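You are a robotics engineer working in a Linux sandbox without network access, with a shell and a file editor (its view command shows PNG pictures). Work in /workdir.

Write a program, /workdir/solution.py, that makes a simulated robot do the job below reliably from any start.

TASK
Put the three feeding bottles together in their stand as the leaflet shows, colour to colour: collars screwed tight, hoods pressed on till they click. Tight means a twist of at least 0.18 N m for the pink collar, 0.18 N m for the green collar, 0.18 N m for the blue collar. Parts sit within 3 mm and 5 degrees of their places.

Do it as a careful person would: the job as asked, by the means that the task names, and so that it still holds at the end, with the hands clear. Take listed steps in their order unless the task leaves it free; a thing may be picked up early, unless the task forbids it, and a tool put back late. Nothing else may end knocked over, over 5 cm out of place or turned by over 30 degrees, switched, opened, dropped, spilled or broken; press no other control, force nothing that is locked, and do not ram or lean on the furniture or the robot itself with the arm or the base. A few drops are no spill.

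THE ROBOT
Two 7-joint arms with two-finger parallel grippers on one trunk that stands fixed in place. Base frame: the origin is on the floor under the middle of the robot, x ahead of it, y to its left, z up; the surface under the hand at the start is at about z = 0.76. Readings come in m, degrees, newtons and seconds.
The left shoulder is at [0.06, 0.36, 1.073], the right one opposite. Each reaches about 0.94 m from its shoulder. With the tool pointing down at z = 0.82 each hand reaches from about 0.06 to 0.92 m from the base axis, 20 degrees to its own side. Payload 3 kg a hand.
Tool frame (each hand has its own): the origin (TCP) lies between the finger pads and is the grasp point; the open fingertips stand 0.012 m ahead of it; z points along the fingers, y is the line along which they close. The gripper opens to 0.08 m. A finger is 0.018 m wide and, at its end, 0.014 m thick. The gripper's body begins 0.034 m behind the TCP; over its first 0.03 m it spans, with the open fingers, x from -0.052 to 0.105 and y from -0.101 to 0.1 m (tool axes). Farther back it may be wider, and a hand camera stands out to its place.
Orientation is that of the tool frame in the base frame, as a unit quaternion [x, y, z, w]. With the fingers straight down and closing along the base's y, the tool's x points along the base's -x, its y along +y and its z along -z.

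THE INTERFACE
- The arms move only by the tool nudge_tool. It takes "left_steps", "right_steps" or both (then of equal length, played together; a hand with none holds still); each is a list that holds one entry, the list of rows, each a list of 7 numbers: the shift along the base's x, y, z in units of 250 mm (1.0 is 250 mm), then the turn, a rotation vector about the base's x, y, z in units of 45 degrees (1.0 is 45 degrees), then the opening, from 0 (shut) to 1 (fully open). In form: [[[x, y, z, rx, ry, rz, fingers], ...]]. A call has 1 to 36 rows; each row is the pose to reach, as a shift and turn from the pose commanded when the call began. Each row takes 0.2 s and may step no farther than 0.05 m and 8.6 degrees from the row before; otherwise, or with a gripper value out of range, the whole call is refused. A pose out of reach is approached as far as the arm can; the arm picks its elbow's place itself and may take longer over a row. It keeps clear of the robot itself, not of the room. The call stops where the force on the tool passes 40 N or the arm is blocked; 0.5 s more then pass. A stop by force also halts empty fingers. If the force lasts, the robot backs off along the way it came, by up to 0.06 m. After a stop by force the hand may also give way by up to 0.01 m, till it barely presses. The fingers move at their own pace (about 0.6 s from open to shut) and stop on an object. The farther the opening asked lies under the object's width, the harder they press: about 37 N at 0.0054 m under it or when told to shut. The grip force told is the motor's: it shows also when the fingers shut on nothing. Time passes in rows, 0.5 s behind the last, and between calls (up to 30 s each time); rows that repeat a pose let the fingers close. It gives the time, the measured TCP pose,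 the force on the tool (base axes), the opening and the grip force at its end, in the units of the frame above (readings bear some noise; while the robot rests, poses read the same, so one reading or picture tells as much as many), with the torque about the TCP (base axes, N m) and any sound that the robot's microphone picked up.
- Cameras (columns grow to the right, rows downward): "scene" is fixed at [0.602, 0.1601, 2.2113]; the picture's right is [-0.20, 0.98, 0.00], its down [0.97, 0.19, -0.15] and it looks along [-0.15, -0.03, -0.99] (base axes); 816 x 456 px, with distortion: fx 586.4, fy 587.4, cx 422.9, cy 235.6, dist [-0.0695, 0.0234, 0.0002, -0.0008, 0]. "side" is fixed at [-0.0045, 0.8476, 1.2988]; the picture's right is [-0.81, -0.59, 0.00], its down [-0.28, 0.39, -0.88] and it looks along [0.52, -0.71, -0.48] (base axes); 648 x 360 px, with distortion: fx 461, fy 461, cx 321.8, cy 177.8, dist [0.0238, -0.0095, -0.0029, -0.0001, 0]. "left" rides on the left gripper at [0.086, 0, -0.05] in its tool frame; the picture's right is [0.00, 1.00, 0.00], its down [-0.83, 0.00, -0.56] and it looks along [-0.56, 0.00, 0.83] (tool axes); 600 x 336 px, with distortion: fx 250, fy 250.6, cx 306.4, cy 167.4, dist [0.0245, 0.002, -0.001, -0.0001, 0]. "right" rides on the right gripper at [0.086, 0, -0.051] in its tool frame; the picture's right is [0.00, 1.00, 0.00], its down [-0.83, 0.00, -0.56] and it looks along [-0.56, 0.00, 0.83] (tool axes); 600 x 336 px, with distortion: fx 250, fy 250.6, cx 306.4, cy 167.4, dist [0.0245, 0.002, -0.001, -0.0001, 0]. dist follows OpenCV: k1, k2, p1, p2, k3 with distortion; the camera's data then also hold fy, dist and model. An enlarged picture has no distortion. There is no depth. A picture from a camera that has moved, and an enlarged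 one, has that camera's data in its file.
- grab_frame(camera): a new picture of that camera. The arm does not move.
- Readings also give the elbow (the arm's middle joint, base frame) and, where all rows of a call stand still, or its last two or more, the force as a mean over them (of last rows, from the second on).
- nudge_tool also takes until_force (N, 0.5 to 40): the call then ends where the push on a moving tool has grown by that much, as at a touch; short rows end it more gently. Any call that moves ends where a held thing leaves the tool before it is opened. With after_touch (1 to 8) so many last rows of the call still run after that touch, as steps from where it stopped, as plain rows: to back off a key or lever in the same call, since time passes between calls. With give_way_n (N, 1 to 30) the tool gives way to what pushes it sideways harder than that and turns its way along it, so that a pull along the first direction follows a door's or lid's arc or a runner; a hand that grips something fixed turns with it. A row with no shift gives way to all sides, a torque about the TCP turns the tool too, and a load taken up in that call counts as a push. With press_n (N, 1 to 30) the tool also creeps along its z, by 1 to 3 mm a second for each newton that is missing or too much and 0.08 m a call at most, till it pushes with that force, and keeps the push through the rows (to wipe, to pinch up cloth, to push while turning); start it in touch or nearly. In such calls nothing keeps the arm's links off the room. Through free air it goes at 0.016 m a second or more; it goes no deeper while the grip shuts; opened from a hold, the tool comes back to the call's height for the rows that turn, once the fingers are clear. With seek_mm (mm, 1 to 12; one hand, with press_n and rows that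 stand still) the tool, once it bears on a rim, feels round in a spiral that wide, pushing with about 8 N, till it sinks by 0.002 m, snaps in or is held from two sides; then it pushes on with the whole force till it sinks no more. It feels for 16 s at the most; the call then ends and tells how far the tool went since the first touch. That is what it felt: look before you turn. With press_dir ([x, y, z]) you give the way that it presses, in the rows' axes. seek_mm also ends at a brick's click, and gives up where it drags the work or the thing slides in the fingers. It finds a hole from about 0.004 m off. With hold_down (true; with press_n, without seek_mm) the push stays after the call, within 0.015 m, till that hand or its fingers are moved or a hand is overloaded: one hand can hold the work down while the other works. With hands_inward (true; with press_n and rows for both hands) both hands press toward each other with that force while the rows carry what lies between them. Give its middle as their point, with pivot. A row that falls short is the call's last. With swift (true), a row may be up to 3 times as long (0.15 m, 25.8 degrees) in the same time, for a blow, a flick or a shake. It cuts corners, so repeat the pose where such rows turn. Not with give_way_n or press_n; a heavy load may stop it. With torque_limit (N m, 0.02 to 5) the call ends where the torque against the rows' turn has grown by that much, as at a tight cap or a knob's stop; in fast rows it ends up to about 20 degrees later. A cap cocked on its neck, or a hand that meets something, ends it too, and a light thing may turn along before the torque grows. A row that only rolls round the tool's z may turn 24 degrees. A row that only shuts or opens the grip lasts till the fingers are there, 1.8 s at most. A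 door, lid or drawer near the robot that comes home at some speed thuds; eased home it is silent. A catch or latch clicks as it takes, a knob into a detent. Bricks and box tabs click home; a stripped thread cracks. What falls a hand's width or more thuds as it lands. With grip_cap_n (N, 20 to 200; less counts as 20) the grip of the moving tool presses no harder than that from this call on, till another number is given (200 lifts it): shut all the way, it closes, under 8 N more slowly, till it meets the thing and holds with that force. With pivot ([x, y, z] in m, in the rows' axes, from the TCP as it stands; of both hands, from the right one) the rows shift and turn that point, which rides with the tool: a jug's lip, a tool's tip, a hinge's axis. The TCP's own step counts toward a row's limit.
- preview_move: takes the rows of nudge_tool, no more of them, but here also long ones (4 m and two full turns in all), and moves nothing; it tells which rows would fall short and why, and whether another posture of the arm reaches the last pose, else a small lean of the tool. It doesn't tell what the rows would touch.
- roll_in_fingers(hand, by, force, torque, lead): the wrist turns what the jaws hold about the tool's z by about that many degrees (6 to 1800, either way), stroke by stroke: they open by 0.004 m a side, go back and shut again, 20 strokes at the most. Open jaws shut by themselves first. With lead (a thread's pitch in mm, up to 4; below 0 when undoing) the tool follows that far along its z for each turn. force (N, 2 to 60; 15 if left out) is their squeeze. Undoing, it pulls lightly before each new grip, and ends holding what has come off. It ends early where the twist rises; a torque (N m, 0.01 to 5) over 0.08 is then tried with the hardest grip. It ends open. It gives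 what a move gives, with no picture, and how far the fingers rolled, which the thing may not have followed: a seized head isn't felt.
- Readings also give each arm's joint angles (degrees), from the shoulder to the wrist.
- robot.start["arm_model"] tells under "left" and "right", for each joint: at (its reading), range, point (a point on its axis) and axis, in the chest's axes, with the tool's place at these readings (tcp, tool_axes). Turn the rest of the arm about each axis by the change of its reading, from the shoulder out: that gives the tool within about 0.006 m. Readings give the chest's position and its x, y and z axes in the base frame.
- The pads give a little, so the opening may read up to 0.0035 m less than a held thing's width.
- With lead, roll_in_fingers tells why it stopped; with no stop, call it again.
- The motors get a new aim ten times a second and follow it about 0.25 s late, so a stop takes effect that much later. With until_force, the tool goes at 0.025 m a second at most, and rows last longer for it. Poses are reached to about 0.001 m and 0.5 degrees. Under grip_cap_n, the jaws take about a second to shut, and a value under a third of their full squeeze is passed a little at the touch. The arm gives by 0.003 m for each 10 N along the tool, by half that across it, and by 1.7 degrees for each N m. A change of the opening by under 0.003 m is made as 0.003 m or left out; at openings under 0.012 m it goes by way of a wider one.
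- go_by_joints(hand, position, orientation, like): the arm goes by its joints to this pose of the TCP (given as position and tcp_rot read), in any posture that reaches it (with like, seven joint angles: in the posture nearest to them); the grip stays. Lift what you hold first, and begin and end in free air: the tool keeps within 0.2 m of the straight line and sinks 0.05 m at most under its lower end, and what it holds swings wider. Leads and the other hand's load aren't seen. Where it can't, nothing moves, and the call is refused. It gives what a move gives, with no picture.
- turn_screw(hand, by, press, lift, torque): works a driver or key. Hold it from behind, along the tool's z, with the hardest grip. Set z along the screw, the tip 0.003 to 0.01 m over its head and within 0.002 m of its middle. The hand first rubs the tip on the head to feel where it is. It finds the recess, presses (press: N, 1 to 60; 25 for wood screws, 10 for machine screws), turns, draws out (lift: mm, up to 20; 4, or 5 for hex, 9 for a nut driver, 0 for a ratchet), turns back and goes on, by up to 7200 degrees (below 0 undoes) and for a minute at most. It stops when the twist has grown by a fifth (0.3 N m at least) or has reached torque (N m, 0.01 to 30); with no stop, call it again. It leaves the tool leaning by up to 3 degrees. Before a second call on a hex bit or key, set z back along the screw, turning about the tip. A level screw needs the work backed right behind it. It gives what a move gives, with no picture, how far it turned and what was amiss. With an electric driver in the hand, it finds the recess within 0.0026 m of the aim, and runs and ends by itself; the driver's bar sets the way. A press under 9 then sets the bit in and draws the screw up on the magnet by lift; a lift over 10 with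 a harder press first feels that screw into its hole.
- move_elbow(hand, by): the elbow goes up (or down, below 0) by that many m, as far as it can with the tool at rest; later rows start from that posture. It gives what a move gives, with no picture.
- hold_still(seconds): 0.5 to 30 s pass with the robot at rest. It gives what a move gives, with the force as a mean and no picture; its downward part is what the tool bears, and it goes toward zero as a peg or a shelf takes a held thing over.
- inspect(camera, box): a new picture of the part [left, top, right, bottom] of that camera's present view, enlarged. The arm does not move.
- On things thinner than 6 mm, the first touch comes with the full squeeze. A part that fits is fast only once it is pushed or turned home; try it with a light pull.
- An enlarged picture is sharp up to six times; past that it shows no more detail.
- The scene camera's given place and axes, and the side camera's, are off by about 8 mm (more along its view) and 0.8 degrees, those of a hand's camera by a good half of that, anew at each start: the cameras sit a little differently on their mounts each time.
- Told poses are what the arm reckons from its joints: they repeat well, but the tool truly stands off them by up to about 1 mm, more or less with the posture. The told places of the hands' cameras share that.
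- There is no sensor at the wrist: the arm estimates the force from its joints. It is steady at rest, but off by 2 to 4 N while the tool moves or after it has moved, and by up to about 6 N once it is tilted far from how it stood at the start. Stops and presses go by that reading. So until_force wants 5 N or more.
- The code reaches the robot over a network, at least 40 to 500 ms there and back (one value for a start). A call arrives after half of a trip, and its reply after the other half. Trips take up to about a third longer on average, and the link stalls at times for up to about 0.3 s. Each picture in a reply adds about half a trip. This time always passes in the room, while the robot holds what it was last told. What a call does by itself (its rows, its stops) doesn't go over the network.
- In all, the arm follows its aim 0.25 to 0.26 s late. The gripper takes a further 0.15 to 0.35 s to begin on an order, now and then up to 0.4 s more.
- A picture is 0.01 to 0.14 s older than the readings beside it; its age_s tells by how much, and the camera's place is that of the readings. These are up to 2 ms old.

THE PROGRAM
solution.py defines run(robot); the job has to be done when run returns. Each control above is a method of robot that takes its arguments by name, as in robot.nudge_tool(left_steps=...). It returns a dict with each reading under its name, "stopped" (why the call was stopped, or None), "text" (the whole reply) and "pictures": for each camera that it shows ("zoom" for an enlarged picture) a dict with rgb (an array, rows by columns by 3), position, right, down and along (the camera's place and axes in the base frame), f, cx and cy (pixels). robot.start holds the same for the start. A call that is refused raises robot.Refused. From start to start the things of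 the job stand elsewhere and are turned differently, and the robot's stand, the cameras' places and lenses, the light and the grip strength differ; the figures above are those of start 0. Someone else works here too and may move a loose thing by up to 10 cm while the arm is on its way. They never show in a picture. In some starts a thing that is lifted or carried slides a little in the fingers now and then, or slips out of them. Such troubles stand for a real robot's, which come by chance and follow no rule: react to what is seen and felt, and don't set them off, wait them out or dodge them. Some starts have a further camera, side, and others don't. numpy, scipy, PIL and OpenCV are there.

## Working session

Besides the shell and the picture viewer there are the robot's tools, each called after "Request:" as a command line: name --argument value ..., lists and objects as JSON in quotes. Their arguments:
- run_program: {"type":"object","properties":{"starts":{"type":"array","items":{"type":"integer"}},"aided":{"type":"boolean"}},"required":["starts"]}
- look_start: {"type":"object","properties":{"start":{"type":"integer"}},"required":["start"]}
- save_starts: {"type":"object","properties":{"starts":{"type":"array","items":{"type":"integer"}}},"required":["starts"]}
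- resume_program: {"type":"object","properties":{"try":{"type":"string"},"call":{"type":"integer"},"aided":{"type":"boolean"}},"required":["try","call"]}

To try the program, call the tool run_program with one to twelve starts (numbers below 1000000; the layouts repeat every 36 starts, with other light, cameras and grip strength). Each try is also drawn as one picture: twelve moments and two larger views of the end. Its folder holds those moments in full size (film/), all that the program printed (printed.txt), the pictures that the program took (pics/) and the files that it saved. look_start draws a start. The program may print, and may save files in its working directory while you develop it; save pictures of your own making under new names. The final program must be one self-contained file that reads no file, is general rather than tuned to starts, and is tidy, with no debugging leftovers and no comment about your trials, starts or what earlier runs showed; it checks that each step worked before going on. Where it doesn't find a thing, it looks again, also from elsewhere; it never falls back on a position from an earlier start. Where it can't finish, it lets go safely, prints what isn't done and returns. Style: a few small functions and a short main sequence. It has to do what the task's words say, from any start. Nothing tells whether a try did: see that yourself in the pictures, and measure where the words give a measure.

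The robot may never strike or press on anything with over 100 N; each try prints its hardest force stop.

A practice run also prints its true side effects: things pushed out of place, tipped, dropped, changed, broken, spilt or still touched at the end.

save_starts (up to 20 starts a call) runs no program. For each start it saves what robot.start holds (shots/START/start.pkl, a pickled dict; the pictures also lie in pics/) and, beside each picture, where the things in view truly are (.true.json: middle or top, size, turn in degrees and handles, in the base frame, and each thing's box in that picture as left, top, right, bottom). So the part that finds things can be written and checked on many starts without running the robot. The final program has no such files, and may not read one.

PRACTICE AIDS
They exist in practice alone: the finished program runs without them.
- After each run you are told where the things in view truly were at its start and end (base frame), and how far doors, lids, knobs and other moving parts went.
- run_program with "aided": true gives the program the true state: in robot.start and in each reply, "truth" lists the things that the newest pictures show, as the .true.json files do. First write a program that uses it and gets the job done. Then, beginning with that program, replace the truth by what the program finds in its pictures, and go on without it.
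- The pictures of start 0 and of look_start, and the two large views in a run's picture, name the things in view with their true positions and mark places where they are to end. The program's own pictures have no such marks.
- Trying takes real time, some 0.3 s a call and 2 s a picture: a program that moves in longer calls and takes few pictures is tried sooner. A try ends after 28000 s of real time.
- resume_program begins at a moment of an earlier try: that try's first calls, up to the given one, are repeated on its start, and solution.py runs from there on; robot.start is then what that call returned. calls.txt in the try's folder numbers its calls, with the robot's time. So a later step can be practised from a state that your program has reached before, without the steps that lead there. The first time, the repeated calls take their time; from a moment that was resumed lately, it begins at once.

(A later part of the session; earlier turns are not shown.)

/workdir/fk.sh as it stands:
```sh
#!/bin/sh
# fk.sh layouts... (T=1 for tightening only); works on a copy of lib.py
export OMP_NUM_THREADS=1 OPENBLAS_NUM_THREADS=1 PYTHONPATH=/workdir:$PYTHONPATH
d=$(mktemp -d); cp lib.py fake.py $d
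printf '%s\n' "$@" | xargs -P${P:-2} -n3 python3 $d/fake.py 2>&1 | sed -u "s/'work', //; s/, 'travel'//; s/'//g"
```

```bash
cd /workdir; cat src/a_head.py src/h_bench.py src/k_screw.py
```

```text
"""Assemble three feeding bottles in their stand: bottles, vent tubes, teats, collars, hoods."""
import contextlib
import copy
import itertools
from collections import Counter
from dataclasses import dataclass, replace
from functools import partial

import cv2
import numpy as np
from scipy.spatial import ConvexHull, KDTree
from scipy.spatial.transform import Rotation

TABLE = 0.76
UP = np.array([0.0, 0.0, 1.0])
LEVEL = np.array([1.0, 1.0, 0.0])
COLOURS = ("pink", "green", "blue")


def unit(v):
    return v / np.linalg.norm(v, axis=-1, keepdims=True)


def turn(vector):
    """Rotation matrix of a rotation vector in radians."""
    return Rotation.from_rotvec(vector).as_matrix()


def aligning(a, b):
    """The least rotation that takes the direction a to b."""
    axis = np.cross(a, b)
    return turn(axis * np.arctan2(np.linalg.norm(axis), a @ b) / (np.linalg.norm(axis) + 1e-12))


def heading(degrees):
    return np.array([np.cos(np.radians(degrees)), np.sin(np.radians(degrees)), 0.0])


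def azimuth(direction):
    return np.degrees(np.arctan2(direction[1], direction[0]))


def pointing(yaw, tilt=0.0):
    """Tool axes with the fingers down, leant forward by tilt and then turned by yaw (degrees)."""
    return Rotation.from_euler("ZY", [yaw, -tilt], degrees=True).as_matrix() @ np.diag([-1.0, 1.0, -1.0])


KINDS = ("bottle", "tube", "teat", "collar", "hood")
TINTS = {"tube": "purple", "teat": "amber"}
RESTS = {"bottle": (0, 90), "tube": (81,), "teat": (0, 114), "collar": (0, 180, 100), "hood": (0, 93, 180)}
LOOKOUTS = {"left": [(0.37, 0.5), (0.52, 0.2)], "right": [(0.38, -0.31), (0.36, -0.02), (0.52, -0.2)]}
FURTHER_LOOKOUTS = {"left": [(0.6, 0.45), (0.33, 0.25)], "right": [(0.6, 0.0), (0.62, -0.22)]}


def suits(part, kind, colour):
    return part.kind == kind and (part.colour == colour or part.colour not in COLOURS)


def landmark_of(stack):
    """What shows best where the top of a stack is."""
    top = stack[-1]
    if top.kind == "collar":
        return Thing("nipple", "amber", np.append(top.place[:2], TABLE + HANDLING["teat"].seat), np.eye(3))
    return replace(top, kind="flange") if top.kind == "tube" else top


def seated(kind, stack):
    """The part of a kind that belongs on a stack, in its place over the ring."""
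    ring = stack[0]
    return Thing(kind, TINTS.get(kind, ring.colour), np.append(ring.place[:2], TABLE + HANDLING[kind].seat), np.eye(3))


def seen_top(stack, views):
    """The landmark of a stack, upright or tipped in its ring, whichever fits best."""
    ring, landmark = stack[0], landmark_of(stack)
    landmark, views = replace(landmark, place=np.append(ring.place[:2], landmark.place[2])), [view.hiding(ring.pieces()) for view in views]
    best, = fit([landmark], views)
    for lean in (6, 12, 18, 24) if best.match < 0.55 else ():
        for yaw in np.linspace(0, 360, lean, endpoint=False):
            seen, = fit([landmark.moved(0, turn(np.radians(lean) * heading(yaw + 90)), ring.at(0.028) + 0.027 * heading(yaw))], views)
            best = seen if seen.match > max(0.5, best.match + 0.1 * (best.lean() < 1)) else best
    return best


class Bench:
    """The arms and all that is known of the table.

    stacks holds, for each colour, the ring and the parts seen on it, built all that was put there, and leaning the bottle if it leans;
    gone holds the colours of screwed-up bottles that are no longer seen in their rings;
    busy is the job in hand, troubles counts the failures of each, and doubted maps the spots where something unknown was seen.
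    """

    def __init__(self, robot):
        readings = dict(robot.start)
        self.arms = [Arm(robot, side, readings) for side in LOOKOUTS]
        for arm in self.arms:
            arm.home = self.lookout(arm, LOOKOUTS[arm.side][0])
            self.other(arm).keep_off = balls(arm, arm.home.posture[None])
        self.table, self.fixtures, self.loose, self.stacks, self.built, self.leaning = None, [], [], {}, {}, {}
        self.gone, self.doubted, self.busy, self.troubles = set(), np.zeros(GRID.shape[:2], bool), None, Counter()

    def turn_to(self, job):
        """Takes up a job, with the more freedom in the choice of poses the more often it has failed."""
        self.busy = job
        for arm in self.arms:
            arm.whim = 0.5 * max(0, self.troubles[job] - 1)

    def stage(self, colour):
        """How many steps are done for a bottle."""
        return sum(1 + part.worked for part in self.stacks.get(colour, [])[1:])

    def rings(self):
        return [stack[0] for stack in self.stacks.values()]

    def things(self):
        plate = [replace(ring, kind="stand", colour="white") for ring in self.rings()[1:2]]
        return self.fixtures + self.loose + plate + [thing for stack in self.stacks.values() for thing in stack]

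    def stacked(self):
        return [piece for stack in self.stacks.values() for part in stack[1:] for piece in part.pieces()]

    def room(self, *without):
        return Room([thing for thing in self.things() if thing not in without], self.table)

    def park(self, arm):
        if np.linalg.norm(arm.pose()[0] - arm.home.place) > 0.01:
            travel(arm, self.other(arm), self.room(), arm.home)

    def other(self, arm):
        return self.arms[arm is self.arms[0]]

    def go(self, arm, goal):
        """Takes an arm to a pose in free air, once the other arm is out of the way."""
        self.park(self.other(arm))
        if arm.load:
            carry(arm, self.room(), goal.place)
        travel(arm, self.other(arm), self.room(), goal)

    def lookout(self, arm, spot):
        place, frame = np.append(spot, 1.17), pointing(0, -10)
        return Pose(place, frame, arm.chain.inverse(place[None], frame[None])[0][0])

    def overview(self, spots):
        """Pictures of the whole table, by arm."""
        views = {}
        for arm in self.arms:
            for spot in spots[arm.side][::-1]:
                self.go(arm, self.lookout(arm, spot))
                views.setdefault(arm, []).append(arm.look())
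        return views

    def note_stand(self, rings):
        """Takes note of where the rings are; what stands in them has moved with them."""
        moved = {ring.colour: [ring] for ring in rings}
        for colour, (ring, *parts) in self.stacks.items():
            moved[colour] += [replace(part, place=part.place + moved[colour][0].place - ring.place) for part in parts]
        self.stacks = moved

    def note_furniture(self, views):
        self.note_stand(find_stand(views))
        self.table, self.fixtures = find_table(views), []
        for arm in self.arms:
            arm.walls = Room([], self.table)
        for kind, yaws in (("leaflet", range(-30, 31, 3)), ("rack", range(0, 180, 6))):
            allowed = self.open_table() & (GRID[..., 0] < self.table[1][0] - 0.06)
            self.fixtures += find(views, resting(kind, "white", [0], yaws), allowed, height=TABLE + 0.01)[:1]

    def open_table(self):
        """Map of the table top where neither the stand nor the leaflet is."""
        taken = sum(footprint(thing, GRID.shape[:2], CORNER) for thing in self.things() if thing.kind in ("stand", "leaflet"))
        return ((GRID > self.table[0]) & (GRID < self.table[1])).all(2) & (taken == 0)

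    def calibrate(self, arm, views):
        """Finds how the arm's camera sits on its mount, from looks at the rings from several sides."""
        middle, close = self.rings()[1].place, []
        facing = azimuth(middle - arm.chain.points[0])
        for side, height in ((-1, 0.22), (0, 0.1), (1, 0.22)):
            aims = np.array(list(itertools.product((75, 60, 45, 30), (0.02, 0.06, 0.1), (0, 0.03, 0.06))))
            places = [middle - back * heading(facing + side * yaw) + (height + rise) * UP for yaw, back, rise in aims]
            frames = [pointing(facing + side * yaw, -8) for yaw in aims[:, 0]]
            for pose in ranked(arm, self.room(), places, frames, 0.08, aims @ [-0.03, 10, 15], 0.05)[:1]:
                self.go(arm, pose)
                close.append(arm.look(*self.rings()))
        rings = fit(self.rings(), views + close, reach=0.016, mount=arm.mount)
        rings = fit(rings, views + close, reach=0.004, mount=arm.mount)
        if rings[0].match < 0.85 - 0.2 * arm.whim:
            arm.mount[:] = 0
            raise Trouble("the looks at the stand do not agree")
        self.note_stand(rings)

    def missing(self):
        """How many parts of each kind and colour are not accounted for."""
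        whole = Counter((kind, TINTS.get(kind, colour)) for kind in KINDS for colour in COLOURS)
        return whole - Counter((part.kind, part.colour) for part in self.things() + [arm.load for arm in self.arms if arm.load])

    def search(self, views, allowed, floor=TABLE, least=0.4):
        """Finds missing parts that rest on a floor, however they lie."""
        found = []
        for (kind, colour), count in self.missing().items():
            known = [piece for thing in self.things() if thing.colour == colour or thing.kind == "leaflet" for piece in thing.pieces()]
            fits, rest = [], [view.hiding(known) for view in views]
            for lean in RESTS[kind]:
                if sum(part.match > 0.85 for part in fits) < count or (kind, lean) == ("collar", 180):
                    attitudes = resting(kind, colour, [lean], range(0, 360, 10) if lean % 180 else [0], floor)
                    fits += find(rest, attitudes, allowed, FLOATS if lean % 180 or floor > TABLE else SLIDES)
            if kind == "tube" and sum(part.match > 0.75 for part in fits) < count:
                fits += [swivelled(part, rest) for part in fits[:2 * count] if part.match <= 0.75]
            found += [revised(part, rest) for part in fits]
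        for part in sorted(found, key=lambda part: -part.match):
            if (part.kind, part.colour) in self.missing() and part.match > least:
                if all(overlap(part, other) < 0.3 for other in self.loose if other.colour == part.colour):
                    self.loose.append(part)

    def note_parts(self, views):
        self.loose = [part for part in self.loose if part.place[2] > TABLE + 0.1]
        self.search([view.hiding(self.stacked()) for view in views], self.open_table())

    def note_fallen(self, stack, views):
        """Tells whether the next part has fallen on a stack; if right into its place, it counts as put on."""
        home = seated(KINDS[len(stack) - 1], stack)
        model = replace(home, kind="flange") if home.kind == "tube" else home
        part, = fit([replace(model, place=home.place + 0.005 * UP)], views, FLOATS, 0.015)
        off, on_top = np.abs(part.middle() - model.middle()), part.match > 0.55 and part.middle()[2] > model.middle()[2] - 0.003
        sits = (off < (0.007, 0.007, 0.02)).all() and part.lean() < 20 if home.kind == "collar" else (off < 0.003).all() and part.lean() < 8
        if on_top and part.match > 0.65 and sits and home.kind != "hood":
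            stack.append(replace(home, place=home.place + off[2] * (home.kind == "collar") * UP))
        elif on_top:
            self.loose.append(replace(part, kind=home.kind))
        return on_top

    def note_stack(self, colour, views):
        """Strikes off the parts that are not seen on a stack, and notes if its bottle leans or, once screwed up, is gone."""
        stack = self.stacks[colour]
        stack += [replace(part, place=np.append(stack[0].place[:2], part.place[2])) for part in self.built.get(colour, [])[len(stack):]]
        self.built[colour] = list(stack)
        while stack[1:] and (top := seen_top(stack, views)).match < 0.3:
            if stack[-1].kind in ("tube", "collar") and self.note_fallen(stack, views):
                return
            if any(part.worked for part in stack):
                return self.gone.add(colour)
            stack.pop()
        if stack[1:] and np.linalg.norm((top.middle() - stack[0].place) * LEVEL) > 0.007:
            foot = np.append(stack[0].place[:2], landmark_of(stack).place[2])
            self.leaning[colour] = seated("bottle", stack).moved(top.place - foot, top.frame, foot)

    def note_perched(self, views):
        """Finds parts that have fallen on the stand or a stack."""
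        for colour, stack in self.stacks.items():
            if not stack[1:] and ("bottle", colour) in self.missing():
                stack.append(seated("bottle", stack))
                self.note_stack(colour, views)
            elif 1 < len(stack) < 6 and (KINDS[len(stack) - 1], TINTS.get(KINDS[len(stack) - 1], colour)) in self.missing():
                self.note_fallen(stack, views)
        near = np.linalg.norm(GRID - self.rings()[1].place[:2], axis=2) < 0.16
        for floor, allowed in ((0.012, near | self.open_table()), (0.032, near), (0.127, near)):
            self.search(views, allowed, TABLE + floor, 0.5)

    def survey(self):
        """Finds all things anew; where some are missing, it looks from more places."""
        views = self.overview(LOOKOUTS)
        self.note_furniture(sum(views.values(), []))
        for arm in self.arms[::-1]:
            if not arm.mount.any():
                self.calibrate(arm, views[arm])
        views, self.loose, self.leaning, self.gone = sum(views.values(), []), [], {}, set()
        self.note_furniture(views)
        for colour in COLOURS:
            self.note_stack(colour, views)
        self.note_parts(views)
        if self.missing() or self.arms[0].whim:
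            views += sum(self.overview(FURTHER_LOOKOUTS).values(), [])
            self.note_parts(views)
        if self.missing():
            self.note_perched(views)

    def confirm(self, arm):
        """A wide look from where the arm is, to see that no part lies near it where none is known; a spot is doubted only once."""
        view = arm.look()
        rest = view.hiding([piece for thing in self.things() for piece in thing.pieces()])
        near = cv2.erode(np.uint8(self.open_table()), np.ones((11, 11))) * (np.linalg.norm(GRID - arm.pose()[0][:2], axis=2) < 0.22)
        maps = [overhead([rest], colour, TABLE) for colour in (*COLOURS, "purple", "amber")]
        visible = sample(rest.clear, rest.project(np.dstack([GRID, np.full(GRID.shape[:2], TABLE)])))
        maps[-1] -= 1.3 * cv2.blur(maps[-1], (25, 25)) / (cv2.blur(visible, (25, 25)) + 0.05)
        strange = np.any([cv2.blur(np.float32(near * seen), (5, 5)) > 0.3 for seen in maps], 0) & ~self.doubted
        if strange.any():
            self.doubted |= cv2.dilate(np.uint8(strange), np.ones((9, 9))) > 0
            raise Trouble("something on the table has moved")
        return view
def take_collar(arm, collar, frame):
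    """Shuts the jaws on the collar's upper step; their width tells if it stands higher or lower than was thought."""
    for _ in range(7):
        arm.glide(collar.at(GRIP), frame)
        arm.jaws(0, grip_cap_n=HANDLING["collar"].squeeze)
        if 0.043 < arm.width() < 0.0495:
            return
        collar.place[2] = max(SEAT, collar.place[2] + np.interp(arm.width(), (0.03, 0.043, 0.0495), (-0.004, -0.001, 0.0015)))
        arm.jaws(HANDLING["collar"].opening)
    raise Trouble(f"the fingers get no hold on the {collar}")


def release_collar(arm, turn_back):
    arm.jaws(HANDLING["collar"].opening)
    arm.nudge(0.002 * UP, turn_back * UP, rows=1 + int(turn_back / 22))


def run_down(bench, colour):
    """Runs a collar down its thread with one hand, pushing so that the bottle does not turn along."""
    empty_hands(bench)
    arm, start, angle = screw_stroke(bench, colour)
    collar, spare = bench.stacks[colour][-1], 0
    bench.go(arm, shifted(arm, start, 0.08 * UP))
    bench.confirm(arm)
    arm.jaws(start.opening)
    arm.glide(collar.at(GRIP + 0.004), start.frame)
    for _ in range(2000 // angle):
        take_collar(arm, collar, start.frame)
        arm.press(20, -angle, rows=angle // 15, torque_limit=1.0)
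        place, frame = arm.pose()
        swept = np.degrees(Rotation.from_matrix(frame @ start.frame.T).magnitude())
        spare = spare + swept if collar.place[2] < SEAT + 0.001 else 0
        collar.place[2] = max(SEAT, min(collar.place[2] - PITCH * swept / 360, place[2] - GRIP + 0.0032))
        release_collar(arm, swept if spare < 300 else 0)
        if spare >= 300:
            collar.worked = 1
            return rise(arm, 0.08)
    raise Trouble(f"the {collar} does not screw down")


def clear_lane(bench, colour):
    """Sets aside a part that lies where a hand has to go to hold a bottle, and gives the best way to tighten its collar."""
    cost, *way = tightening_way(bench, colour)
    for part in sorted(bench.loose, key=lambda part: np.linalg.norm(part.place - bench.stacks[colour][0].place))[:2]:
        if cost > 3 and tightening_way(bench, colour, part)[0] < cost - 1:
            lay_down(bench, take_anyhow(bench, part))
            cost, *way = tightening_way(bench, colour)
    if not way:
        raise Trouble(f"no hand can hold the {colour} bottle")
    return way


def hold_bottle(bench, helper, hold, bottle):
    """Comes down beside a bottle, goes in and grips its body."""
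    bench.go(helper, drawn_back(helper, hold))
    bench.confirm(helper)
    helper.jaws(hold.opening)
    helper.glide(hold.place - 0.04 * hold.frame[:, 2], hold.frame)
    if helper.glide(hold.place, hold.frame, pace=0.005, until_force=12)["stopped"]:
        raise Trouble(f"the hand met something at the {bottle}")
    helper.jaws(0, grip_cap_n=200)
    if helper.width() < 0.045:
        raise Trouble(f"the fingers get no hold on the {bottle}")


def twist(arm, helper):
    """Turns the gripped collar till it resists, lets it go, and gives the twist that both arms felt (N m)."""
    arm.press(25, rows=4, torque_limit=2)
    if not arm.press(25, -TWIST_STROKE, rows=TWIST_STROKE // 2, torque_limit=0.45)["stopped"]:
        release_collar(arm, TWIST_STROKE)
        return 0.0
    arm.press(25, rows=4, torque_limit=2)
    arm.press(25, -3.5, torque_limit=2)
    loaded = arm.read("wrist_torque")[2] - helper.read("wrist_torque")[2]
    release_collar(arm, 0)
    return (loaded - arm.read("wrist_torque")[2] + helper.read("wrist_torque")[2]) / 2


def tighten(bench, colour):
    """Twists a collar tight while the other hand holds the bottle."""
    empty_hands(bench)
    helper, hold, arm, grip = clear_lane(bench, colour)
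    collar = bench.stacks[colour][-1]
    hold_bottle(bench, helper, hold, bench.stacks[colour][1])
    travel(arm, helper, bench.room(), drawn_back(arm, grip))
    arm.jaws(grip.opening)
    arm.glide(collar.at(GRIP + 0.03), grip.frame)
    for _ in range(25):
        take_collar(arm, collar, grip.frame)
        felt = twist(arm, helper)
        if felt > TIGHT:
            break
    withdraw(bench)
    if felt <= TIGHT or collar.place[2] > SEAT + 0.0025:
        raise Trouble(f"the {collar} does not get tight on its seat")
    collar.worked = 2
    print(f"The {collar} is tight at {felt:.2f} N m.")


def back_off(arm):
    """Takes a hand up out of the work; it lets go of all but a load."""
    way_back = arm.way_back
    if arm.opening == 0 and not arm.load:
        arm.jaws(arm.width() + 0.018)
    if way_back:
        arm.swing(way_back)
    place, frame = arm.pose()
    if place[2] < 1.0 + 0.03 * bool(arm.load):
        slide(arm, shifted(arm, arm.stance(), 0.04 * (UP if arm.load else -frame[:, 2])))
        rise(arm, 0.1)


def withdraw(bench):
    """Takes the hands, the upper one first, to their homes."""
    for arm in sorted(bench.arms, key=lambda arm: -arm.pose()[0][2]):
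        back_off(arm)
        bench.park(arm)
```

```bash
cd /workdir; cat dev_log.py dev_resume.py resume.py; cat t26.py; ls runs 2>/dev/null | tail -3; ls
```

```text
import pickle, time, traceback, sys
LOG, TRACE, STATE = [], [], {}
def _plain(x):
    if isinstance(x, Thing): return dict(vars(x))
    return x
def _state(b):
    return dict(table=b.table, fixtures=[_plain(t) for t in b.fixtures], loose=[_plain(t) for t in b.loose], stacks={c: [_plain(t) for t in s] for c, s in b.stacks.items()},
                mounts=[a.mount.copy() for a in b.arms], woods=[a.wood for a in b.arms], loads=[_plain(a.load) for a in b.arms], swings=[a.swings for a in b.arms], openings=[a.opening for a in b.arms])
def say(*a):
    b = STATE["bench"]; TRACE.append("%4d %6.1f " % (STATE.get("calls", 0), b.arms[0].readings["clock"]) + " ".join(str(np.round(x, 4).tolist()) if isinstance(x, (np.ndarray, float)) else str(x) for x in a))
_init = Bench.__init__
def init(self, robot):
    _init(self, robot); STATE["bench"] = self
Bench.__init__ = init
_look = Arm.look
def look(self, *things):
    v = _look(self, *things); STATE["calls"] = STATE.get("calls", 0) + 1
    LOG.append(dict(side=self.side, pose=self.pose(), q=self.posture(), width=self.width(), load=_plain(self.load), state=_state(STATE["bench"]), call=STATE["calls"],
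                    things=[_plain(t) for t in things], who=sys._getframe(1).f_code.co_name, truth=STATE.pop("truth", None)))
    say("look", len(LOG) - 1, self.side, LOG[-1]["who"]); return v
Arm.look = look
_order = Arm.order
def order(self, control, **kw):
    try:
        return _order(self, control, **kw)
    except self.robot.Refused as e:
        say("REFUSED", str(e)[:100], kw.get("position"), np.round(kw.get("like", 0)).tolist()); STATE["calls"] = STATE.get("calls", 0) - 1
        raise
    finally:
        r = self.readings; STATE["calls"] = STATE.get("calls", 0) + 1
        STATE.setdefault("states", {})[STATE["calls"]] = pickle.dumps(_state(STATE["bench"]))
        f = sys._getframe(1)
        while f.f_code.co_name in ("nudge", "glide", "swing", "travel", "<genexpr>", "slide"): f = f.f_back
        say(" ", self.side[0], f.f_code.co_name, {k: v for k, v in kw.items() if k in ("press_n", "seek_mm", "torque_limit")} or "", self.read("position"), "F", self.read("contact_force"), "Tz", float(self.read("wrist_torque")[2]), float(STATE["bench"].other(self).read("wrist_torque")[2]) if "press_n" in kw else "", "w", self.width(),
            (r["stopped"] or "")[:90], *[l[:150] for l in r["text"].split("\n") if "heard" in l or "seek" in l or "short" in l], "q", self.read("joint angles").round().astype(int).tolist())
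Arm.order = order
_fit = fit
def fit(things, views, freedom=SLIDES, reach=0.008, mount=None):
    out = _fit(things, views, freedom, reach, mount); who = sys._getframe(1).f_code.co_name
    if who not in ("find", "find_stand"):
        say("   fit", who, things[0], "moved", ((out[0].middle() - things[0].middle()) * 1000).round(1), "turned %.1f" % np.degrees(np.arccos(np.clip(out[0].frame[:, 2] @ things[0].frame[:, 2], -1, 1))), "match %.2f" % out[0].match, out[0].middle())
    return out
def _traced(fn):
    def inner(*a, **k):
        say("==", fn.__name__, *[str(x) if not isinstance(x, (Pose, Arm)) else ("cost %.1f open %.3f" % (x.cost, x.opening) if isinstance(x, Pose) else x.side) for x in a if isinstance(x, (str, Thing, Arm, Pose))])
        try: return fn(*a, **k)
        except Trouble as t:
            if not getattr(t, "told", 0): say("!!", t); t.told = 1
            raise
    inner.__name__ = fn.__name__
    return inner
for _n in ("pick", "lay_down", "add", "run_down", "recover", "make_room", "line_up", "lower", "verify", "tighten", "hold_bottle", "straighten", "snap", "hand_over"): globals()[_n] = _traced(globals()[_n])
STEPS = {n: partial(add, *f.args) if isinstance(f, partial) else globals()[f.__name__] for n, f in STEPS.items()}
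def restore(b, s):
    T = lambda d: d and Thing(**{k: np.array(v) if isinstance(v, list) else v for k, v in d.items()})
    b.table = tuple(np.array(x) for x in s["table"]); b.fixtures = [T(d) for d in s["fixtures"]]; b.loose = [T(d) for d in s["loose"]]; b.stacks = {c: [T(d) for d in v] for c, v in s["stacks"].items()}
    for a, m, w, l, o in zip(b.arms, s["mounts"], s["woods"], s["loads"], s["openings"]): a.mount, a.wood, a.load, a.opening = np.array(m), np.float32(w), T(l), o
    for a, l in zip(b.arms, s.get('swings', (0, 0))): a.swings = l
_run = run
def run(robot):
    t0 = time.time()
    try:
        globals().get("dev_run", _run)(robot)
    except Exception:
        print(traceback.format_exc()[-400:])
    finally:
        b = STATE["bench"]
        pickle.dump(dict(log=LOG, things=[_plain(t) for t in b.things()], table=b.table, mounts=[a.mount for a in b.arms], states=STATE.get("states")), open("log.pkl", "wb"))
        open("trace.txt", "w").write("\n".join(TRACE) + "\n")
        print("real", round(time.time() - t0), "sim", b.arms[0].readings["clock"])
def resumed(robot):
    robot.start.setdefault("pictures", {})
    for side in ("left", "right"):
        robot.start["pictures"][side] = robot.grab_frame(camera=side)["pictures"][side]
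    STATE["calls"] += 2
    bench = Bench(robot); restore(bench, SAVED)
    return bench
"""resume.py RUN CALL -> prints dev code that restores the bench as it was after that call"""
import pickle,sys,base64,zlib
S=pickle.load(open(f'runs/{sys.argv[1]}/log.pkl','rb'))['states']; s=S[min(k for k in S if k>=int(sys.argv[2]))]
print('import base64,zlib\nSAVED=pickle.loads(zlib.decompress(base64.b64decode(%r)))\nSTATE["calls"]=%s'%(base64.b64encode(zlib.compress(s)),sys.argv[2]))
# replay all surveys of runs with the present code
from t16 import *
def groups(L):
    out=[]
    for i,e in enumerate(L):
        if e['who']=='overview':
            if out and (out[-1][-1]==i-1 or len(out)==1 and len(out[0])==5 and all(x['who']=='calibrate' for x in L[5:i])) and len(out[-1])<9 and not (len(out[-1])==5 and abs(e['pose'][0][0]-.52)<.01): out[-1].append(i)
            else: out.append([i])
    return [g for g in out if len(g)>=5]
def brief(p): return '%s%s(%d,%d,%d)%d°%.2f'%(p.colour[0]*(p.colour in COLOURS),p.kind[:2],*(p.middle()*1000-[0,0,760]),p.lean(),p.match)
def replay_survey(run,idx,first=False):
    V=views_of(run,idx); b=bench_at(run,idx[0] if not first else 11); t0=time.time()
    before=[len(s)-1 for s in b.stacks.values()]; b.note_furniture(V[:5]); tops=[]
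    for st in b.stacks.values():
        if st[1:]: t=seen_top(st,V[:5]); tops.append('%.2f/%.0f'%(t.match,1000*np.linalg.norm((t.middle()-st[0].place)[:2])))
        else: tops.append('abs%.2f'%seen_top(st+[seated('bottle',st)],V).match)
    b.loose=[]; [b.note_stack(c,V[:5]) for c in COLOURS]; b.note_parts(V)
    if b.missing(): b.note_perched(V)
    odd=[brief(p) for p in b.loose if p.match<.6 or p.kind!='tube' and p.lean()>20 or np.vstack(p.pieces())[:,2].min()>TABLE+.005]
    print(run[-2:],idx[0],len(idx),before,[len(s)-1 for s in b.stacks.values()],*tops,{c:round(t.lean()) for c,t in b.leaning.items()} or '',b.gone or '',*odd,list(b.missing()) or '','%.0fs'%(time.time()-t0),flush=True)
    return b,V
if __name__=='__main__':
  for a in sys.argv[1:]:
    s,_,ks=a.partition(':'); run=os.environ.get('R','029')+'_start'+s; G=groups(pickle.load(open(f'runs/{run}/log.pkl','rb'))['log'])
    for k in eval(ks+',') if ks else range(len(G)):
        if k<len(G): replay_survey(run,G[k],k==0)
039_start93
039_start94
039_start95
a1.txt
a2.txt
build.sh
ctx.sh
dev_drop.py
dev_log.py
dev_resume.py
dev_stop.py
dev_survey.py
devlib.py
e1.py
ed.py
exp.py
f0.txt
fake.py
fk.sh
fk_all.txt
layouts.pkl
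layouts.py
layouts2.py
lib.py
mk.sh
mkdrop.sh
mont.py
offline.py
pic.py
pics
replay.py
resume.py
runs
sh.sh
shots
solution.py
src
src_bak_030
src_bak_033
src_bak_034
src_bak_039
src_bak_1530
src_bak_1730
start0
stats.py
t1.py
t10.py
t11.py
t12.py
t13.py
t14.py
t15.py
t16.py
t17.py
t18.py
t19.py
t2.py
t20.py
t21.py
t22.py
t23.py
t24.py
t25.py
t26.py
t27.py
t28.py
t29.py
t29b.py
t3.py
t30.py
t31.py
t32.py
t33.py
t34.py
t35.py
t36.py
t37.py
t38.py
t39.py
t4.py
t40.py
t41.py
t42.py
t43.py
t44.py
t45.py
t46.py
t47.py
t48.py
t49.py
t5.py
t6.py
t7.py
t8.py
t9.py
tables.pkl
tr.sh
truth.py
v
```

```bash
cd /workdir; (R=039 timeout 500 python3 t26.py 84:0 85:0 86:0 87:0 88:0 89:0 90:0 91:0 92:0 93:0 94:0 95:0 > /tmp/o1.txt 2>&1 &) ; T=1 timeout 560 ./fk.sh $(seq 0 35) 2>&1 | cut -c1-200 | tail -40; cat /tmp/o1.txt
```

```text
0 sim 222 real 30 []
3 sim 225 real 30 []
1 sim 210 real 26 []
4 sim 225 real 34 []
2 sim 219 real 29 []
5 sim 225 real 34 []
6 sim 213 real 24 []
9 sim 219 real 26 []
7 sim 213 real 28 []
10 sim 207 real 27 [] 
    r swing [tighten] room 40 other -2 x1 
    r swing [tighten, withdraw, park] room 40 other -1 x1 
    l swing [tighten] room 40 other -3 x1 
    l swing [tighten, withdraw, park] room 40 other -3 x1
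8 sim 201 real 20 []
12 sim 213 real 19 []
11 sim 219 real 36 []
13 sim 219 real 15 []
15 sim 186 real 22 []
14 sim 225 real 21 []
16 sim 219 real 22 []
18 sim 225 real 22 []
17 sim 228 real 16 []
19 sim 224 real 25 []
21 sim 228 real 17 []
20 sim 213 real 19 []
22 sim 210 real 14 []
24 sim 225 real 28 []
23 sim 231 real 36 []
25 sim 225 real 16 []
27 sim 213 real 14 []
26 sim 210 real 16 []
28 sim 225 real 18 []
30 sim 216 real 19 []
29 sim 225 real 16 []
31 sim 216 real 15 []
33 sim 269 real 25 [pink hood] ho0.2/0.3/0.0
32 sim 219 real 21 []
34 sim 225 real 20 []
35 sim 225 real 20 []
84 0 5 [0, 0, 0] [0, 0, 0] abs0.02 abs0.00 abs0.09    14s
85 0 5 [0, 0, 0] [0, 0, 0] abs0.00 abs0.00 abs0.00    15s
86 0 5 [0, 0, 0] [0, 0, 0] abs0.00 abs0.00 abs0.00    14s
87 0 5 [0, 0, 0] [0, 0, 0] abs0.00 abs0.00 abs0.00    14s
88 0 5 [0, 0, 0] [0, 0, 0] abs0.07 abs0.00 abs0.00    9s
89 0 5 [0, 0, 0] [0, 0, 0] abs0.05 abs0.00 abs0.12    12s
90 0 5 [0, 0, 0] [0, 0, 0] abs0.00 abs0.00 abs0.00    12s
91 0 5 [0, 0, 0] [0, 0, 0] abs0.00 abs0.00 abs0.00    14s
92 0 5 [0, 0, 0] [0, 0, 0] abs0.00 abs0.00 abs0.00    11s
93 0 5 [0, 0, 0] [0, 0, 0] abs0.00 abs0.00 abs0.00    14s
94 0 5 [0, 0, 0] [0, 0, 0] abs0.00 abs0.00 abs0.00    16s
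95 0 5 [0, 0, 0] [0, 0, 0] abs0.00 abs0.00 abs0.00   bbo(262,97,57)0°0.53  13s
```

```bash
cd /workdir; cat src/b_shapes.py src/d_find.py src/f_arm.py
```

```text
def turned(*profiles):
    """Convex pieces of a solid of revolution, each given by (height, radius) pairs in mm."""
    angles = np.linspace(0, 2 * np.pi, 48, endpoint=False)
    return [np.array([[r * np.cos(a), r * np.sin(a), h] for h, r in profile for a in angles]) / 1000 for profile in profiles]


def box(xs, ys, zs):
    """Corners of a box, given by its spans in mm."""
    return np.array(list(itertools.product(xs, ys, zs))) / 1000


SHAPES = {
    "ring": turned([(10, 34.5), (32, 34.5)]),
    "bottle": turned([(0, 27.3), (85, 27.8), (98, 20.7)], [(98, 20.7), (114, 20.7)]),
    "tube": turned([(0, 4), (74, 4)], [(74, 4), (88, 16), (99, 16)], [(99, 20), (102, 20)]),
    "flange": turned([(99, 20), (102, 20)]),
    "teat": turned([(0, 11.5), (4.7, 11.5)], [(4.7, 20), (7.9, 20)], [(7.9, 14.4), (15.7, 14.4), (22, 13), (25.7, 10.8), (30.7, 5.7)],
                   [(30.7, 5.2), (37.7, 5.8), (44.2, 2.6)]),
    "nipple": turned([(11, 14.4), (15.7, 14.4), (22, 13), (25.7, 10.8), (30.7, 5.7)], [(30.7, 5.2), (37.7, 5.8), (44.2, 2.6)]),
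    "collar": turned([(0, 27), (11.3, 27)], [(11.3, 24), (19.3, 24)]),
    "ledge": turned([(18, 17)]),
    "core": turned([(8, 7), (18, 7), (28, 7)]),
    "hood": turned([(0, 27), (4, 27), (20, 26.2), (32, 25), (42, 21), (48, 16.5), (49.5, 12)]),
    "stand": [box((-130, 130), (-44, 44), (0, 10))],
    "rack": [box((-110, 110), (-35, 35), (0, 10))] + [turned([(10, 11), (42, 11)])[0] + [x, 0, 0] for x in (-0.075, 0, 0.075)],
    "leaflet": [np.array([[x, y, z] for y in (-0.215, 0.215) for x, z in ((-0.09, 0), (0.064, 0.266), (0.09, 0))])],
}
SHAPES["squeezed teat"] = [piece * [1, 0.73, 1] for piece in SHAPES["teat"]]


def hand_shape(opening):
    """Convex pieces of the gripper in its tool frame; the two fingers come first."""
    gap = 500 * opening
    finger = np.vstack([box((-9, 9), (gap, gap + 14), (-8, 12)), box((-11, 11), (gap + 6, gap + 26), (-34,))])
    return [finger, finger * [1, -1, 1], np.vstack([box((-19, 19), (-101, 101), (-34,)), box((-31, 31), (-103, 103), (-70, -100))]),
            box((-52, -28), (-25, 25), (-45, -85)), box((68, 105), (-16, 16), (-34, -70)), box((28, 80), (-12, 12), (-55, -100)),
            turned([(-100, 46), (-150, 46)])[0]]


@dataclass(eq=False)
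class Thing:
    """A rigid thing: the middle of its foot, and its axes with z from foot to top.

    match is the share of its outline that was seen; worked counts the steps done on it since it was put in place.
    """
    kind: str
    colour: str
    place: np.ndarray
    frame: np.ndarray
    match: float = 0.0
    worked: int = 0

    def __str__(self):
        return f"{self.colour} {self.kind}" if self.colour in COLOURS else self.kind

    def pieces(self):
        return [piece @ self.frame.T + self.place for piece in SHAPES[self.kind]]

    def at(self, height):
        return self.place + height * self.frame[:, 2]

    def middle(self):
        heights = np.vstack(SHAPES[self.kind])[:, 2]
        return self.at((heights.min() + heights.max()) / 2)

    def lean(self):
        """Degrees between its axis and the vertical."""
        return np.degrees(np.arccos(np.clip(self.frame[2, 2], -1, 1)))

    def placed(self, place, frame):
        """The thing, known in a frame at this pose, in the outer frame."""
        return self.moved(place, frame, np.zeros(3))

    def within(self, place, frame):
        """The thing in a frame at this pose."""
        return self.moved(-place, frame.T, place)

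    def moved(self, shift, spin, pivot):
        return replace(self, place=spin @ (self.place - pivot) + pivot + shift, frame=spin @ self.frame)
CELL = 0.004
CORNER = np.array([0.05, -0.7])
GRID = CORNER + CELL * np.moveaxis(np.mgrid[:270, :390], 0, -1)


def overhead(views, colour, z):
    """Map of how surely the views show a colour at height z."""
    total, count = 0, 0.3
    for view in views:
        pixels = view.project(np.dstack([GRID, np.full(GRID.shape[:2], z)]))
        total = total + sample(np.minimum(view.tints[colour], 1) * view.clear, pixels)
        count = count + sample(view.clear, pixels)
    return total / count


def footprint(thing, shape, corner):
    mask = np.zeros(shape, np.float32)
    for piece in thing.pieces():
        paint(mask, (piece[:, 1::-1] - corner[::-1]) / CELL, 1)
    return mask


def likeness(seen, thing):
    """Map of how well the thing's footprint, shifted there from the origin, fits a colour map."""
    half = int(np.abs(np.vstack(thing.pieces())[:, :2]).max() / CELL) + 6
    inside = footprint(thing, (2 * half + 1,) * 2, np.full(2, -half * CELL))
    around = cv2.dilate(inside, np.ones((9, 9))) - cv2.dilate(inside, np.ones((3, 3)))
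    return cv2.filter2D(seen, -1, inside / inside.sum() - 0.6 * around / around.sum(), borderType=cv2.BORDER_CONSTANT)


def find_stand(views):
    """The three rings, in a row on their white plate."""
    maps = {colour: likeness(overhead(views, colour, TABLE + 0.025), Thing("ring", colour, np.zeros(3), np.eye(3))) for colour in COLOURS}
    white, guesses = overhead(views, "white", TABLE + 0.01), []
    for yaw in range(0, 180, 4):
        frame, offsets = turn(np.radians(yaw) * UP), np.outer((-1, 0, 1), 0.086 * heading(yaw))
        plate = likeness(white, Thing("stand", "white", np.zeros(3), frame))
        for order in itertools.permutations(COLOURS):
            score = plate + 2 * np.minimum.reduce([np.roll(maps[c], -np.int32(np.round(o[:2] / CELL)), (0, 1)) for c, o in zip(order, offsets)])
            middle = np.append(GRID.reshape(-1, 2)[score.argmax()], TABLE)
            guesses.append((score.max(), [Thing("ring", c, middle + o, frame) for c, o in zip(order, offsets)]))
    guesses.sort(key=lambda guess: -guess[0])
    found = []
    while guesses and len(found) < 3:
        found.append(fit(guesses[0][1], views, reach=0.015))
        guesses = [guess for guess in guesses if np.linalg.norm(guess[1][1].place - guesses[0][1][1].place) > 0.03]
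    return max(found, key=lambda rings: rings[0].match)


def find_table(views):
    """Lowest and highest corner of the table top, which stands in a corner of the room."""
    wood = overhead(views, "wood", TABLE) > 0.4
    back = np.flatnonzero(wood.sum(1) * CELL > 0.25).max()
    right = np.flatnonzero(wood[back - 80:back].mean(0) > 0.4).min()
    x, y = GRID[back, right]
    return np.array([x - 0.55, y]), np.array([x, y + 1.1])


def resting(kind, colour, leans, yaws, floor=TABLE):
    """The thing with its middle over the origin and lying on a floor, in each of these attitudes (degrees)."""
    things = [Thing(kind, colour, np.zeros(3), Rotation.from_euler("ZY", angles, degrees=True).as_matrix())
              for angles in itertools.product(yaws, leans)]
    return [replace(t, place=np.append(-t.middle()[:2], floor - np.vstack(t.pieces())[:, 2].min())) for t in things]


def find(views, attitudes, allowed, freedom=SLIDES, tries=6, height=None):
    """Fits of a thing at the likeliest allowed places, either way round; the best first."""
    seen = overhead(views, attitudes[0].colour, height or attitudes[0].middle()[2])
    scores = np.array([likeness(seen, attitude) for attitude in attitudes])
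    peaks, found = scores.max(0) * allowed, []
    for _ in range(tries):
        if peaks.max() > 0.12:
            row, column = np.unravel_index(peaks.argmax(), peaks.shape)
            best = scores[:, row, column].argmax()
            for k in {best, (best + len(attitudes) // 2) % len(attitudes)} if attitudes[0].colour in COLOURS else {best}:
                found += fit([replace(attitudes[k], place=attitudes[k].place + np.append(GRID[row, column], 0))], views, freedom, 0.014)
            cv2.circle(peaks, (int(column), int(row)), 8, 0, -1)
    return sorted(found, key=lambda thing: -thing.match)


def judged(part, views):
    """The part, with its match lowered by the table that shows in a collar's ledge or a hood's core."""
    if part.kind not in ("collar", "hood"):
        return part
    points = np.array(replace(part, kind="ledge" if part.kind == "collar" else "core").pieces())
    bare, seen = np.sum([[sample(image, view.project(points)).sum() for image in (view.clear * (view.tints[part.colour] < 0.3), view.clear)]
                         for view in views], 0)
    return replace(part, match=part.match - min(0.3, 2 * bare / (seen + 1)))


def revised(part, views):
    """The part as judged, and propped up if it fits far better so."""
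    part = judged(part, views)
    if abs(part.frame[2, 2]) > 0.9999 and 0.3 < part.match < 0.85:
        propped = judged(*fit([part], views, FLOATS), views)
        tipped = abs(propped.lean() - part.lean()) > (8 if part.kind == "bottle" else 5)
        if tipped and propped.match > max(0.8, part.match + 0.12) and np.vstack(propped.pieces())[:, 2].min() > TABLE - 0.003:
            return replace(propped, match=propped.match - 0.1)
    return part


def swivelled(tube, views):
    """The best fit of a tube with its head where it is and its stem, which may be hidden, in any direction."""
    guesses = [tube.moved(0, turn(np.radians(yaw) * UP), tube.at(0.09)) for yaw in range(0, 360, 30)]
    return max((fit([guess], views, FLOATS, 0.014)[0] for guess in guesses), key=lambda seen: seen.match)


def overlap(one, other):
    """The share of the smaller of two things' footprints that lies in the larger."""
    masks = [footprint(thing, GRID.shape[:2], CORNER) for thing in (one, other)]
    return (masks[0] * masks[1]).sum() / max(1, min(mask.sum() for mask in masks))
class Trouble(Exception):
    """A step did not go as it should."""


@dataclass(eq=False)
class Pose:
    """A pose of the tool with the posture that reaches it and what it costs in awkwardness and lack of room."""
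    place: np.ndarray
    frame: np.ndarray
    posture: np.ndarray
    opening: float = 0.08
    cost: float = 0.0
    number: int = 0


class Arm:
    """One arm with its gripper and camera.

    load is the part that it holds, in the tool frame, and swings tells that it was taken lying, so that it may pivot in the jaws;
    home is the pose in which it waits, keep_off the space that the other arm fills in its own, and walls the empty room;
    way_back is a pose that it came through, if it has just been blocked;
    strain is how far the tool has been pushed off its commanded place;
    whim is how much chance may sway the choice of its poses, so that a step that keeps failing is tried in other ways.
    """

    def __init__(self, robot, side, readings):
        self.robot, self.side, self.readings = robot, side, readings
        self.chain = Chain(robot.start["arm_model"][side], np.array(robot.start["chest position"]))
        self.inward = 1 if side == "right" else -1
        self.opening, self.mount, self.strain = 0.08, np.zeros(6), np.zeros(3)
        self.load = self.wood = self.home = self.keep_off = self.way_back = None
        self.walls = Room([], None)
        self.whim, self.clicked, self.swings = 0.0, False, False
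        self.lens = View(robot.start["pictures"][side], np.zeros(2), self.mount).within(*self.pose())

    def read(self, name):
        return np.array(self.readings[f"{self.side}_{name}"], float)

    def pose(self):
        return self.read("position"), Rotation.from_quat(self.read("tcp_rot")).as_matrix()

    def width(self):
        return float(self.read("gripper_width"))

    def posture(self):
        return np.radians(self.read("joint angles"))

    def stance(self):
        return Pose(*self.pose(), self.posture())

    def held(self):
        """The load in the base frame."""
        return self.load.placed(*self.pose())

    def hold(self, part):
        """Takes note of a part as the load, which the jaws have centred between them."""
        load, flat = part.within(*self.pose()), np.array([1, 0, 1])
        along, axis = -load.place @ load.frame[:, 2], unit(load.frame[:, 2] * flat)
        axes = np.array([np.cross([0, 1, 0], axis), [0, 1, 0], axis]).T
        self.load, self.swings = replace(load, place=load.at(along) * flat - along * axis, frame=axes), 30 < part.lean() < 150

    def check_load(self, view):
        """Takes note if the load has sunk or swung in the jaws, and tells whether it is known how it sits there."""
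        load, view = self.load, view.within(*self.pose())
        model = replace(load, kind="squeezed teat") if load.kind == "teat" else load
        if not self.swings:
            seen, = fit([replace(model, place=np.zeros(3), frame=np.eye(3))], [view.within(load.place, load.frame)], SINKS, 0.012)
            if seen.match > 0.4 and seen.place[2] * self.held().frame[2, 2] < -0.0015:
                self.load = replace(load, place=load.at(seen.place[2] - 0.001))
            if seen.match > 0.6 and load.kind != "bottle":
                self.load.place[1] = np.clip(load.place[1] + 0.8 * seen.place[1], -0.002, 0.002)
            return True
        best, = fit([model], [view], SHIFTS, 0.012)
        down, needed = -self.pose()[1][2] * [1, 0, 1], best.match + 0.12
        for drop, angle in itertools.product((0, 0.007), np.radians(range(-60, 61, 15))) if best.match < 0.8 else ():
            seen, = fit([model.moved(drop * down, turn([0, angle, 0]), np.zeros(3))], [view], SWINGS, 0.012)
            best = seen if seen.match > max(needed, best.match) else best
        if best.match > 0.5 and np.linalg.norm(best.place - load.place) > 0.003:
            self.load = replace(best, kind=load.kind, place=best.place * [1, 0, 1])
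        return best.match > 0.65

    def order(self, control, **arguments):
        before, reply = self.stance(), getattr(self.robot, control)(**arguments)
        self.readings.update(reply)
        self.way_back = self.halfway(before, self.stance()) if "blocked" in (reply["stopped"] or "") else None
        self.strain, self.clicked = np.zeros(3), bool(self.load) and (self.clicked or "heard: snap" in reply["text"])
        if "left the tool" in (reply["stopped"] or "") or self.load and self.width() < 0.004:
            lost, self.load = self.load, None
            raise Trouble(f"the {lost or 'part'} slipped out of the fingers")
        if reply["stopped"] and not {"until_force", "torque_limit", "seek_mm"} & set(arguments):
            raise Trouble(reply["stopped"])
        return reply

    def nudge(self, shift=(0, 0, 0), spin=(0, 0, 0), rows=1, **options):
        """Shifts (m) and turns (degrees) the tool in even rows, and lets it come to rest."""
        whole, ease = np.append(np.divide(shift, 0.25), np.divide(spin, 45)), np.append(self.strain / 0.25, np.zeros(3))
        steps = [[*(ease + whole * min(1, k / rows)).tolist(), self.opening / 0.08] for k in range(1, rows + 2)]
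        return self.order("nudge_tool", **{f"{self.side}_steps": [steps]}, **options)

    def glide(self, place, frame=None, pace=0.02, **options):
        """Goes straight to a pose; pace is the length of a row."""
        now, axes = self.pose()
        spin = Rotation.from_matrix((axes if frame is None else frame) @ axes.T).as_rotvec(degrees=True)
        rows = max(np.linalg.norm(place - now) / pace, np.linalg.norm(spin) / 7, 1)
        reply = self.nudge(place - now, spin, min(35, int(np.ceil(rows))), **options)
        if not reply["stopped"] and np.linalg.norm(self.pose()[0] - place) > 0.007:
            raise Trouble("the arm fell short of its aim")
        return reply

    def touch(self, place):
        """Goes gently toward a place; tells whether something was met on the way."""
        return bool(self.glide(place, pace=0.005, until_force=7)["stopped"])

    def press(self, force, turn_by=0, rows=6, shift=(0, 0, 0), **options):
        """Pushes straight down with a force, turning about the vertical meanwhile; the next other move takes the push off."""
        self.strain = np.zeros(3)
        reply = self.nudge(shift, turn_by * UP, rows, press_n=force, press_dir=[0, 0, -1], **options)
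        if not reply["stopped"]:
            self.strain = 0.0006 * max(0, self.read("contact_force")[2]) * UP
        return reply

    def jaws(self, opening, **options):
        if self.strain.any():
            self.nudge()
        self.opening, before = float(np.clip(opening, 0, 0.08)), self.pose()[0]
        self.nudge(**options)
        if np.linalg.norm(self.pose()[0] - before) > 0.002 and opening == 0:
            self.strain = self.pose()[0] - before

    def halfway(self, start, goal):
        """The pose between two others in a move by the joints."""
        posture = (start.posture + goal.posture) / 2
        return Pose(*(value[0] for value in self.chain.forward(posture[None])[2:]), posture)

    def strays(self, goal):
        """Whether the tool would get so far off the straight line, in a move by the joints, that the robot may choose a way of its own."""
        places = self.chain.forward(np.linspace(self.posture(), goal.posture, 24))[2]
        line = np.linspace(places[0], places[-1], 24)
        return KDTree(line).query(places)[0].max() > 0.13 or places[:, 2].min() < line[:, 2].min() - 0.03

    def swing(self, pose, splits=3):
        """Goes to a pose by the joints; in stages if that way is far from straight, or refused as a whole."""
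        try:
            if not (splits and self.strays(pose)):
                return self.order("go_by_joints", hand=self.side, position=pose.place.tolist(), like=np.degrees(pose.posture).tolist(),
                                  orientation=Rotation.from_matrix(pose.frame).as_quat().tolist())
        except self.robot.Refused:
            if not splits:
                raise
        for stage in (self.halfway(self.stance(), pose), pose):
            self.swing(stage, splits - 1)

    def look(self, *things):
        """A picture from the hand's camera, enlarged on the given things."""
        place, frame = self.pose()
        low, high = np.zeros(2), np.array(self.lens.clear.shape[::-1])
        if things:
            pixels = self.lens.project((np.vstack([p for thing in things for p in thing.pieces()]) - place) @ frame)
            low, high = np.clip(pixels.min(0) - 24, 0, high - 48), np.clip(pixels.max(0) + 24, 48, high)
        picture = self.robot.inspect(camera=self.side, box=np.int32([*low, *high]).tolist())["pictures"]["zoom"]
        view, own = View(picture, self.wood, self.mount), hand_shape(self.width())[:2] + (self.load.pieces() if self.load else [])
        self.wood = view.wood
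        return view.hiding([piece @ frame.T + place for piece in own])
```

```bash
cd /workdir; sed -n 150,166p runs/039_start90/calls.txt | cut -c1-160; grep -n "==\|!!" runs/039_start90/trace.txt | sed -n 18,34p | cut -c1-140; cat fk.sh; sed -n 1,200p fake.py | grep -n "environ" 
```

```text
150 255.8 s nudge_tool
151 255.8 s inspect
152 256.8 s nudge_tool
153 259.4 s nudge_tool
154 261.8 s nudge_tool
155 262.9 s nudge_tool
156 263.0 s inspect
157 272.5 s nudge_tool
158 274.3 s nudge_tool
159 275.9 s nudge_tool
160 277.2 s nudge_tool
161 278.4 s nudge_tool
162 280.2 s nudge_tool
163 283.3 s go_by_joints
164 285.4 s go_by_joints
165 285.5 s inspect
166 287.5 s go_by_joints
165:  95  157.9 == add tube blue
166:  95  157.9 == pick left tube cost 1.4 open 0.054
181: 106  174.8 == line_up left blue
193: 116  194.4 == lower left
197: 119  202.1 == verify left blue
201: 121  204.1 == add tube green
202: 121  204.1 == pick left tube cost 1.3 open 0.054
216: 131  218.4 == line_up left green
227: 140  234.0 == lower left
231: 143  241.7 == verify left green
235: 145  243.8 == add tube pink
236: 145  243.8 == pick left tube cost 4.8 open 0.042
251: 156  262.9 == lay_down left
255: 159  275.9 !! the tube slipped out of the fingers
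256: 159  275.9 == recover
302: 173  294.6 == add tube pink
303: 173  294.6 == pick left tube cost 3.7 open 0.034
#!/bin/sh
# fk.sh layouts... (T=1 for tightening only); works on a copy of lib.py
export OMP_NUM_THREADS=1 OPENBLAS_NUM_THREADS=1 PYTHONPATH=/workdir:$PYTHONPATH
d=$(mktemp -d); cp lib.py fake.py $d
printf '%s\n' "$@" | xargs -P${P:-2} -n3 python3 $d/fake.py 2>&1 | sed -u "s/'work', //; s/, 'travel'//; s/'//g"
76:        if os.environ.get('L'):
78:                if p.kind in os.environ['L'] and (p.colour in ('pink','amber')): s.loose[k]=settled(p.moved(0,turn(1.57*heading(S['n']*47+k*90)),p.middle()))
79:        if os.environ.get('T'):
99:if os.environ.get('T'): del STEPS['hood']
```

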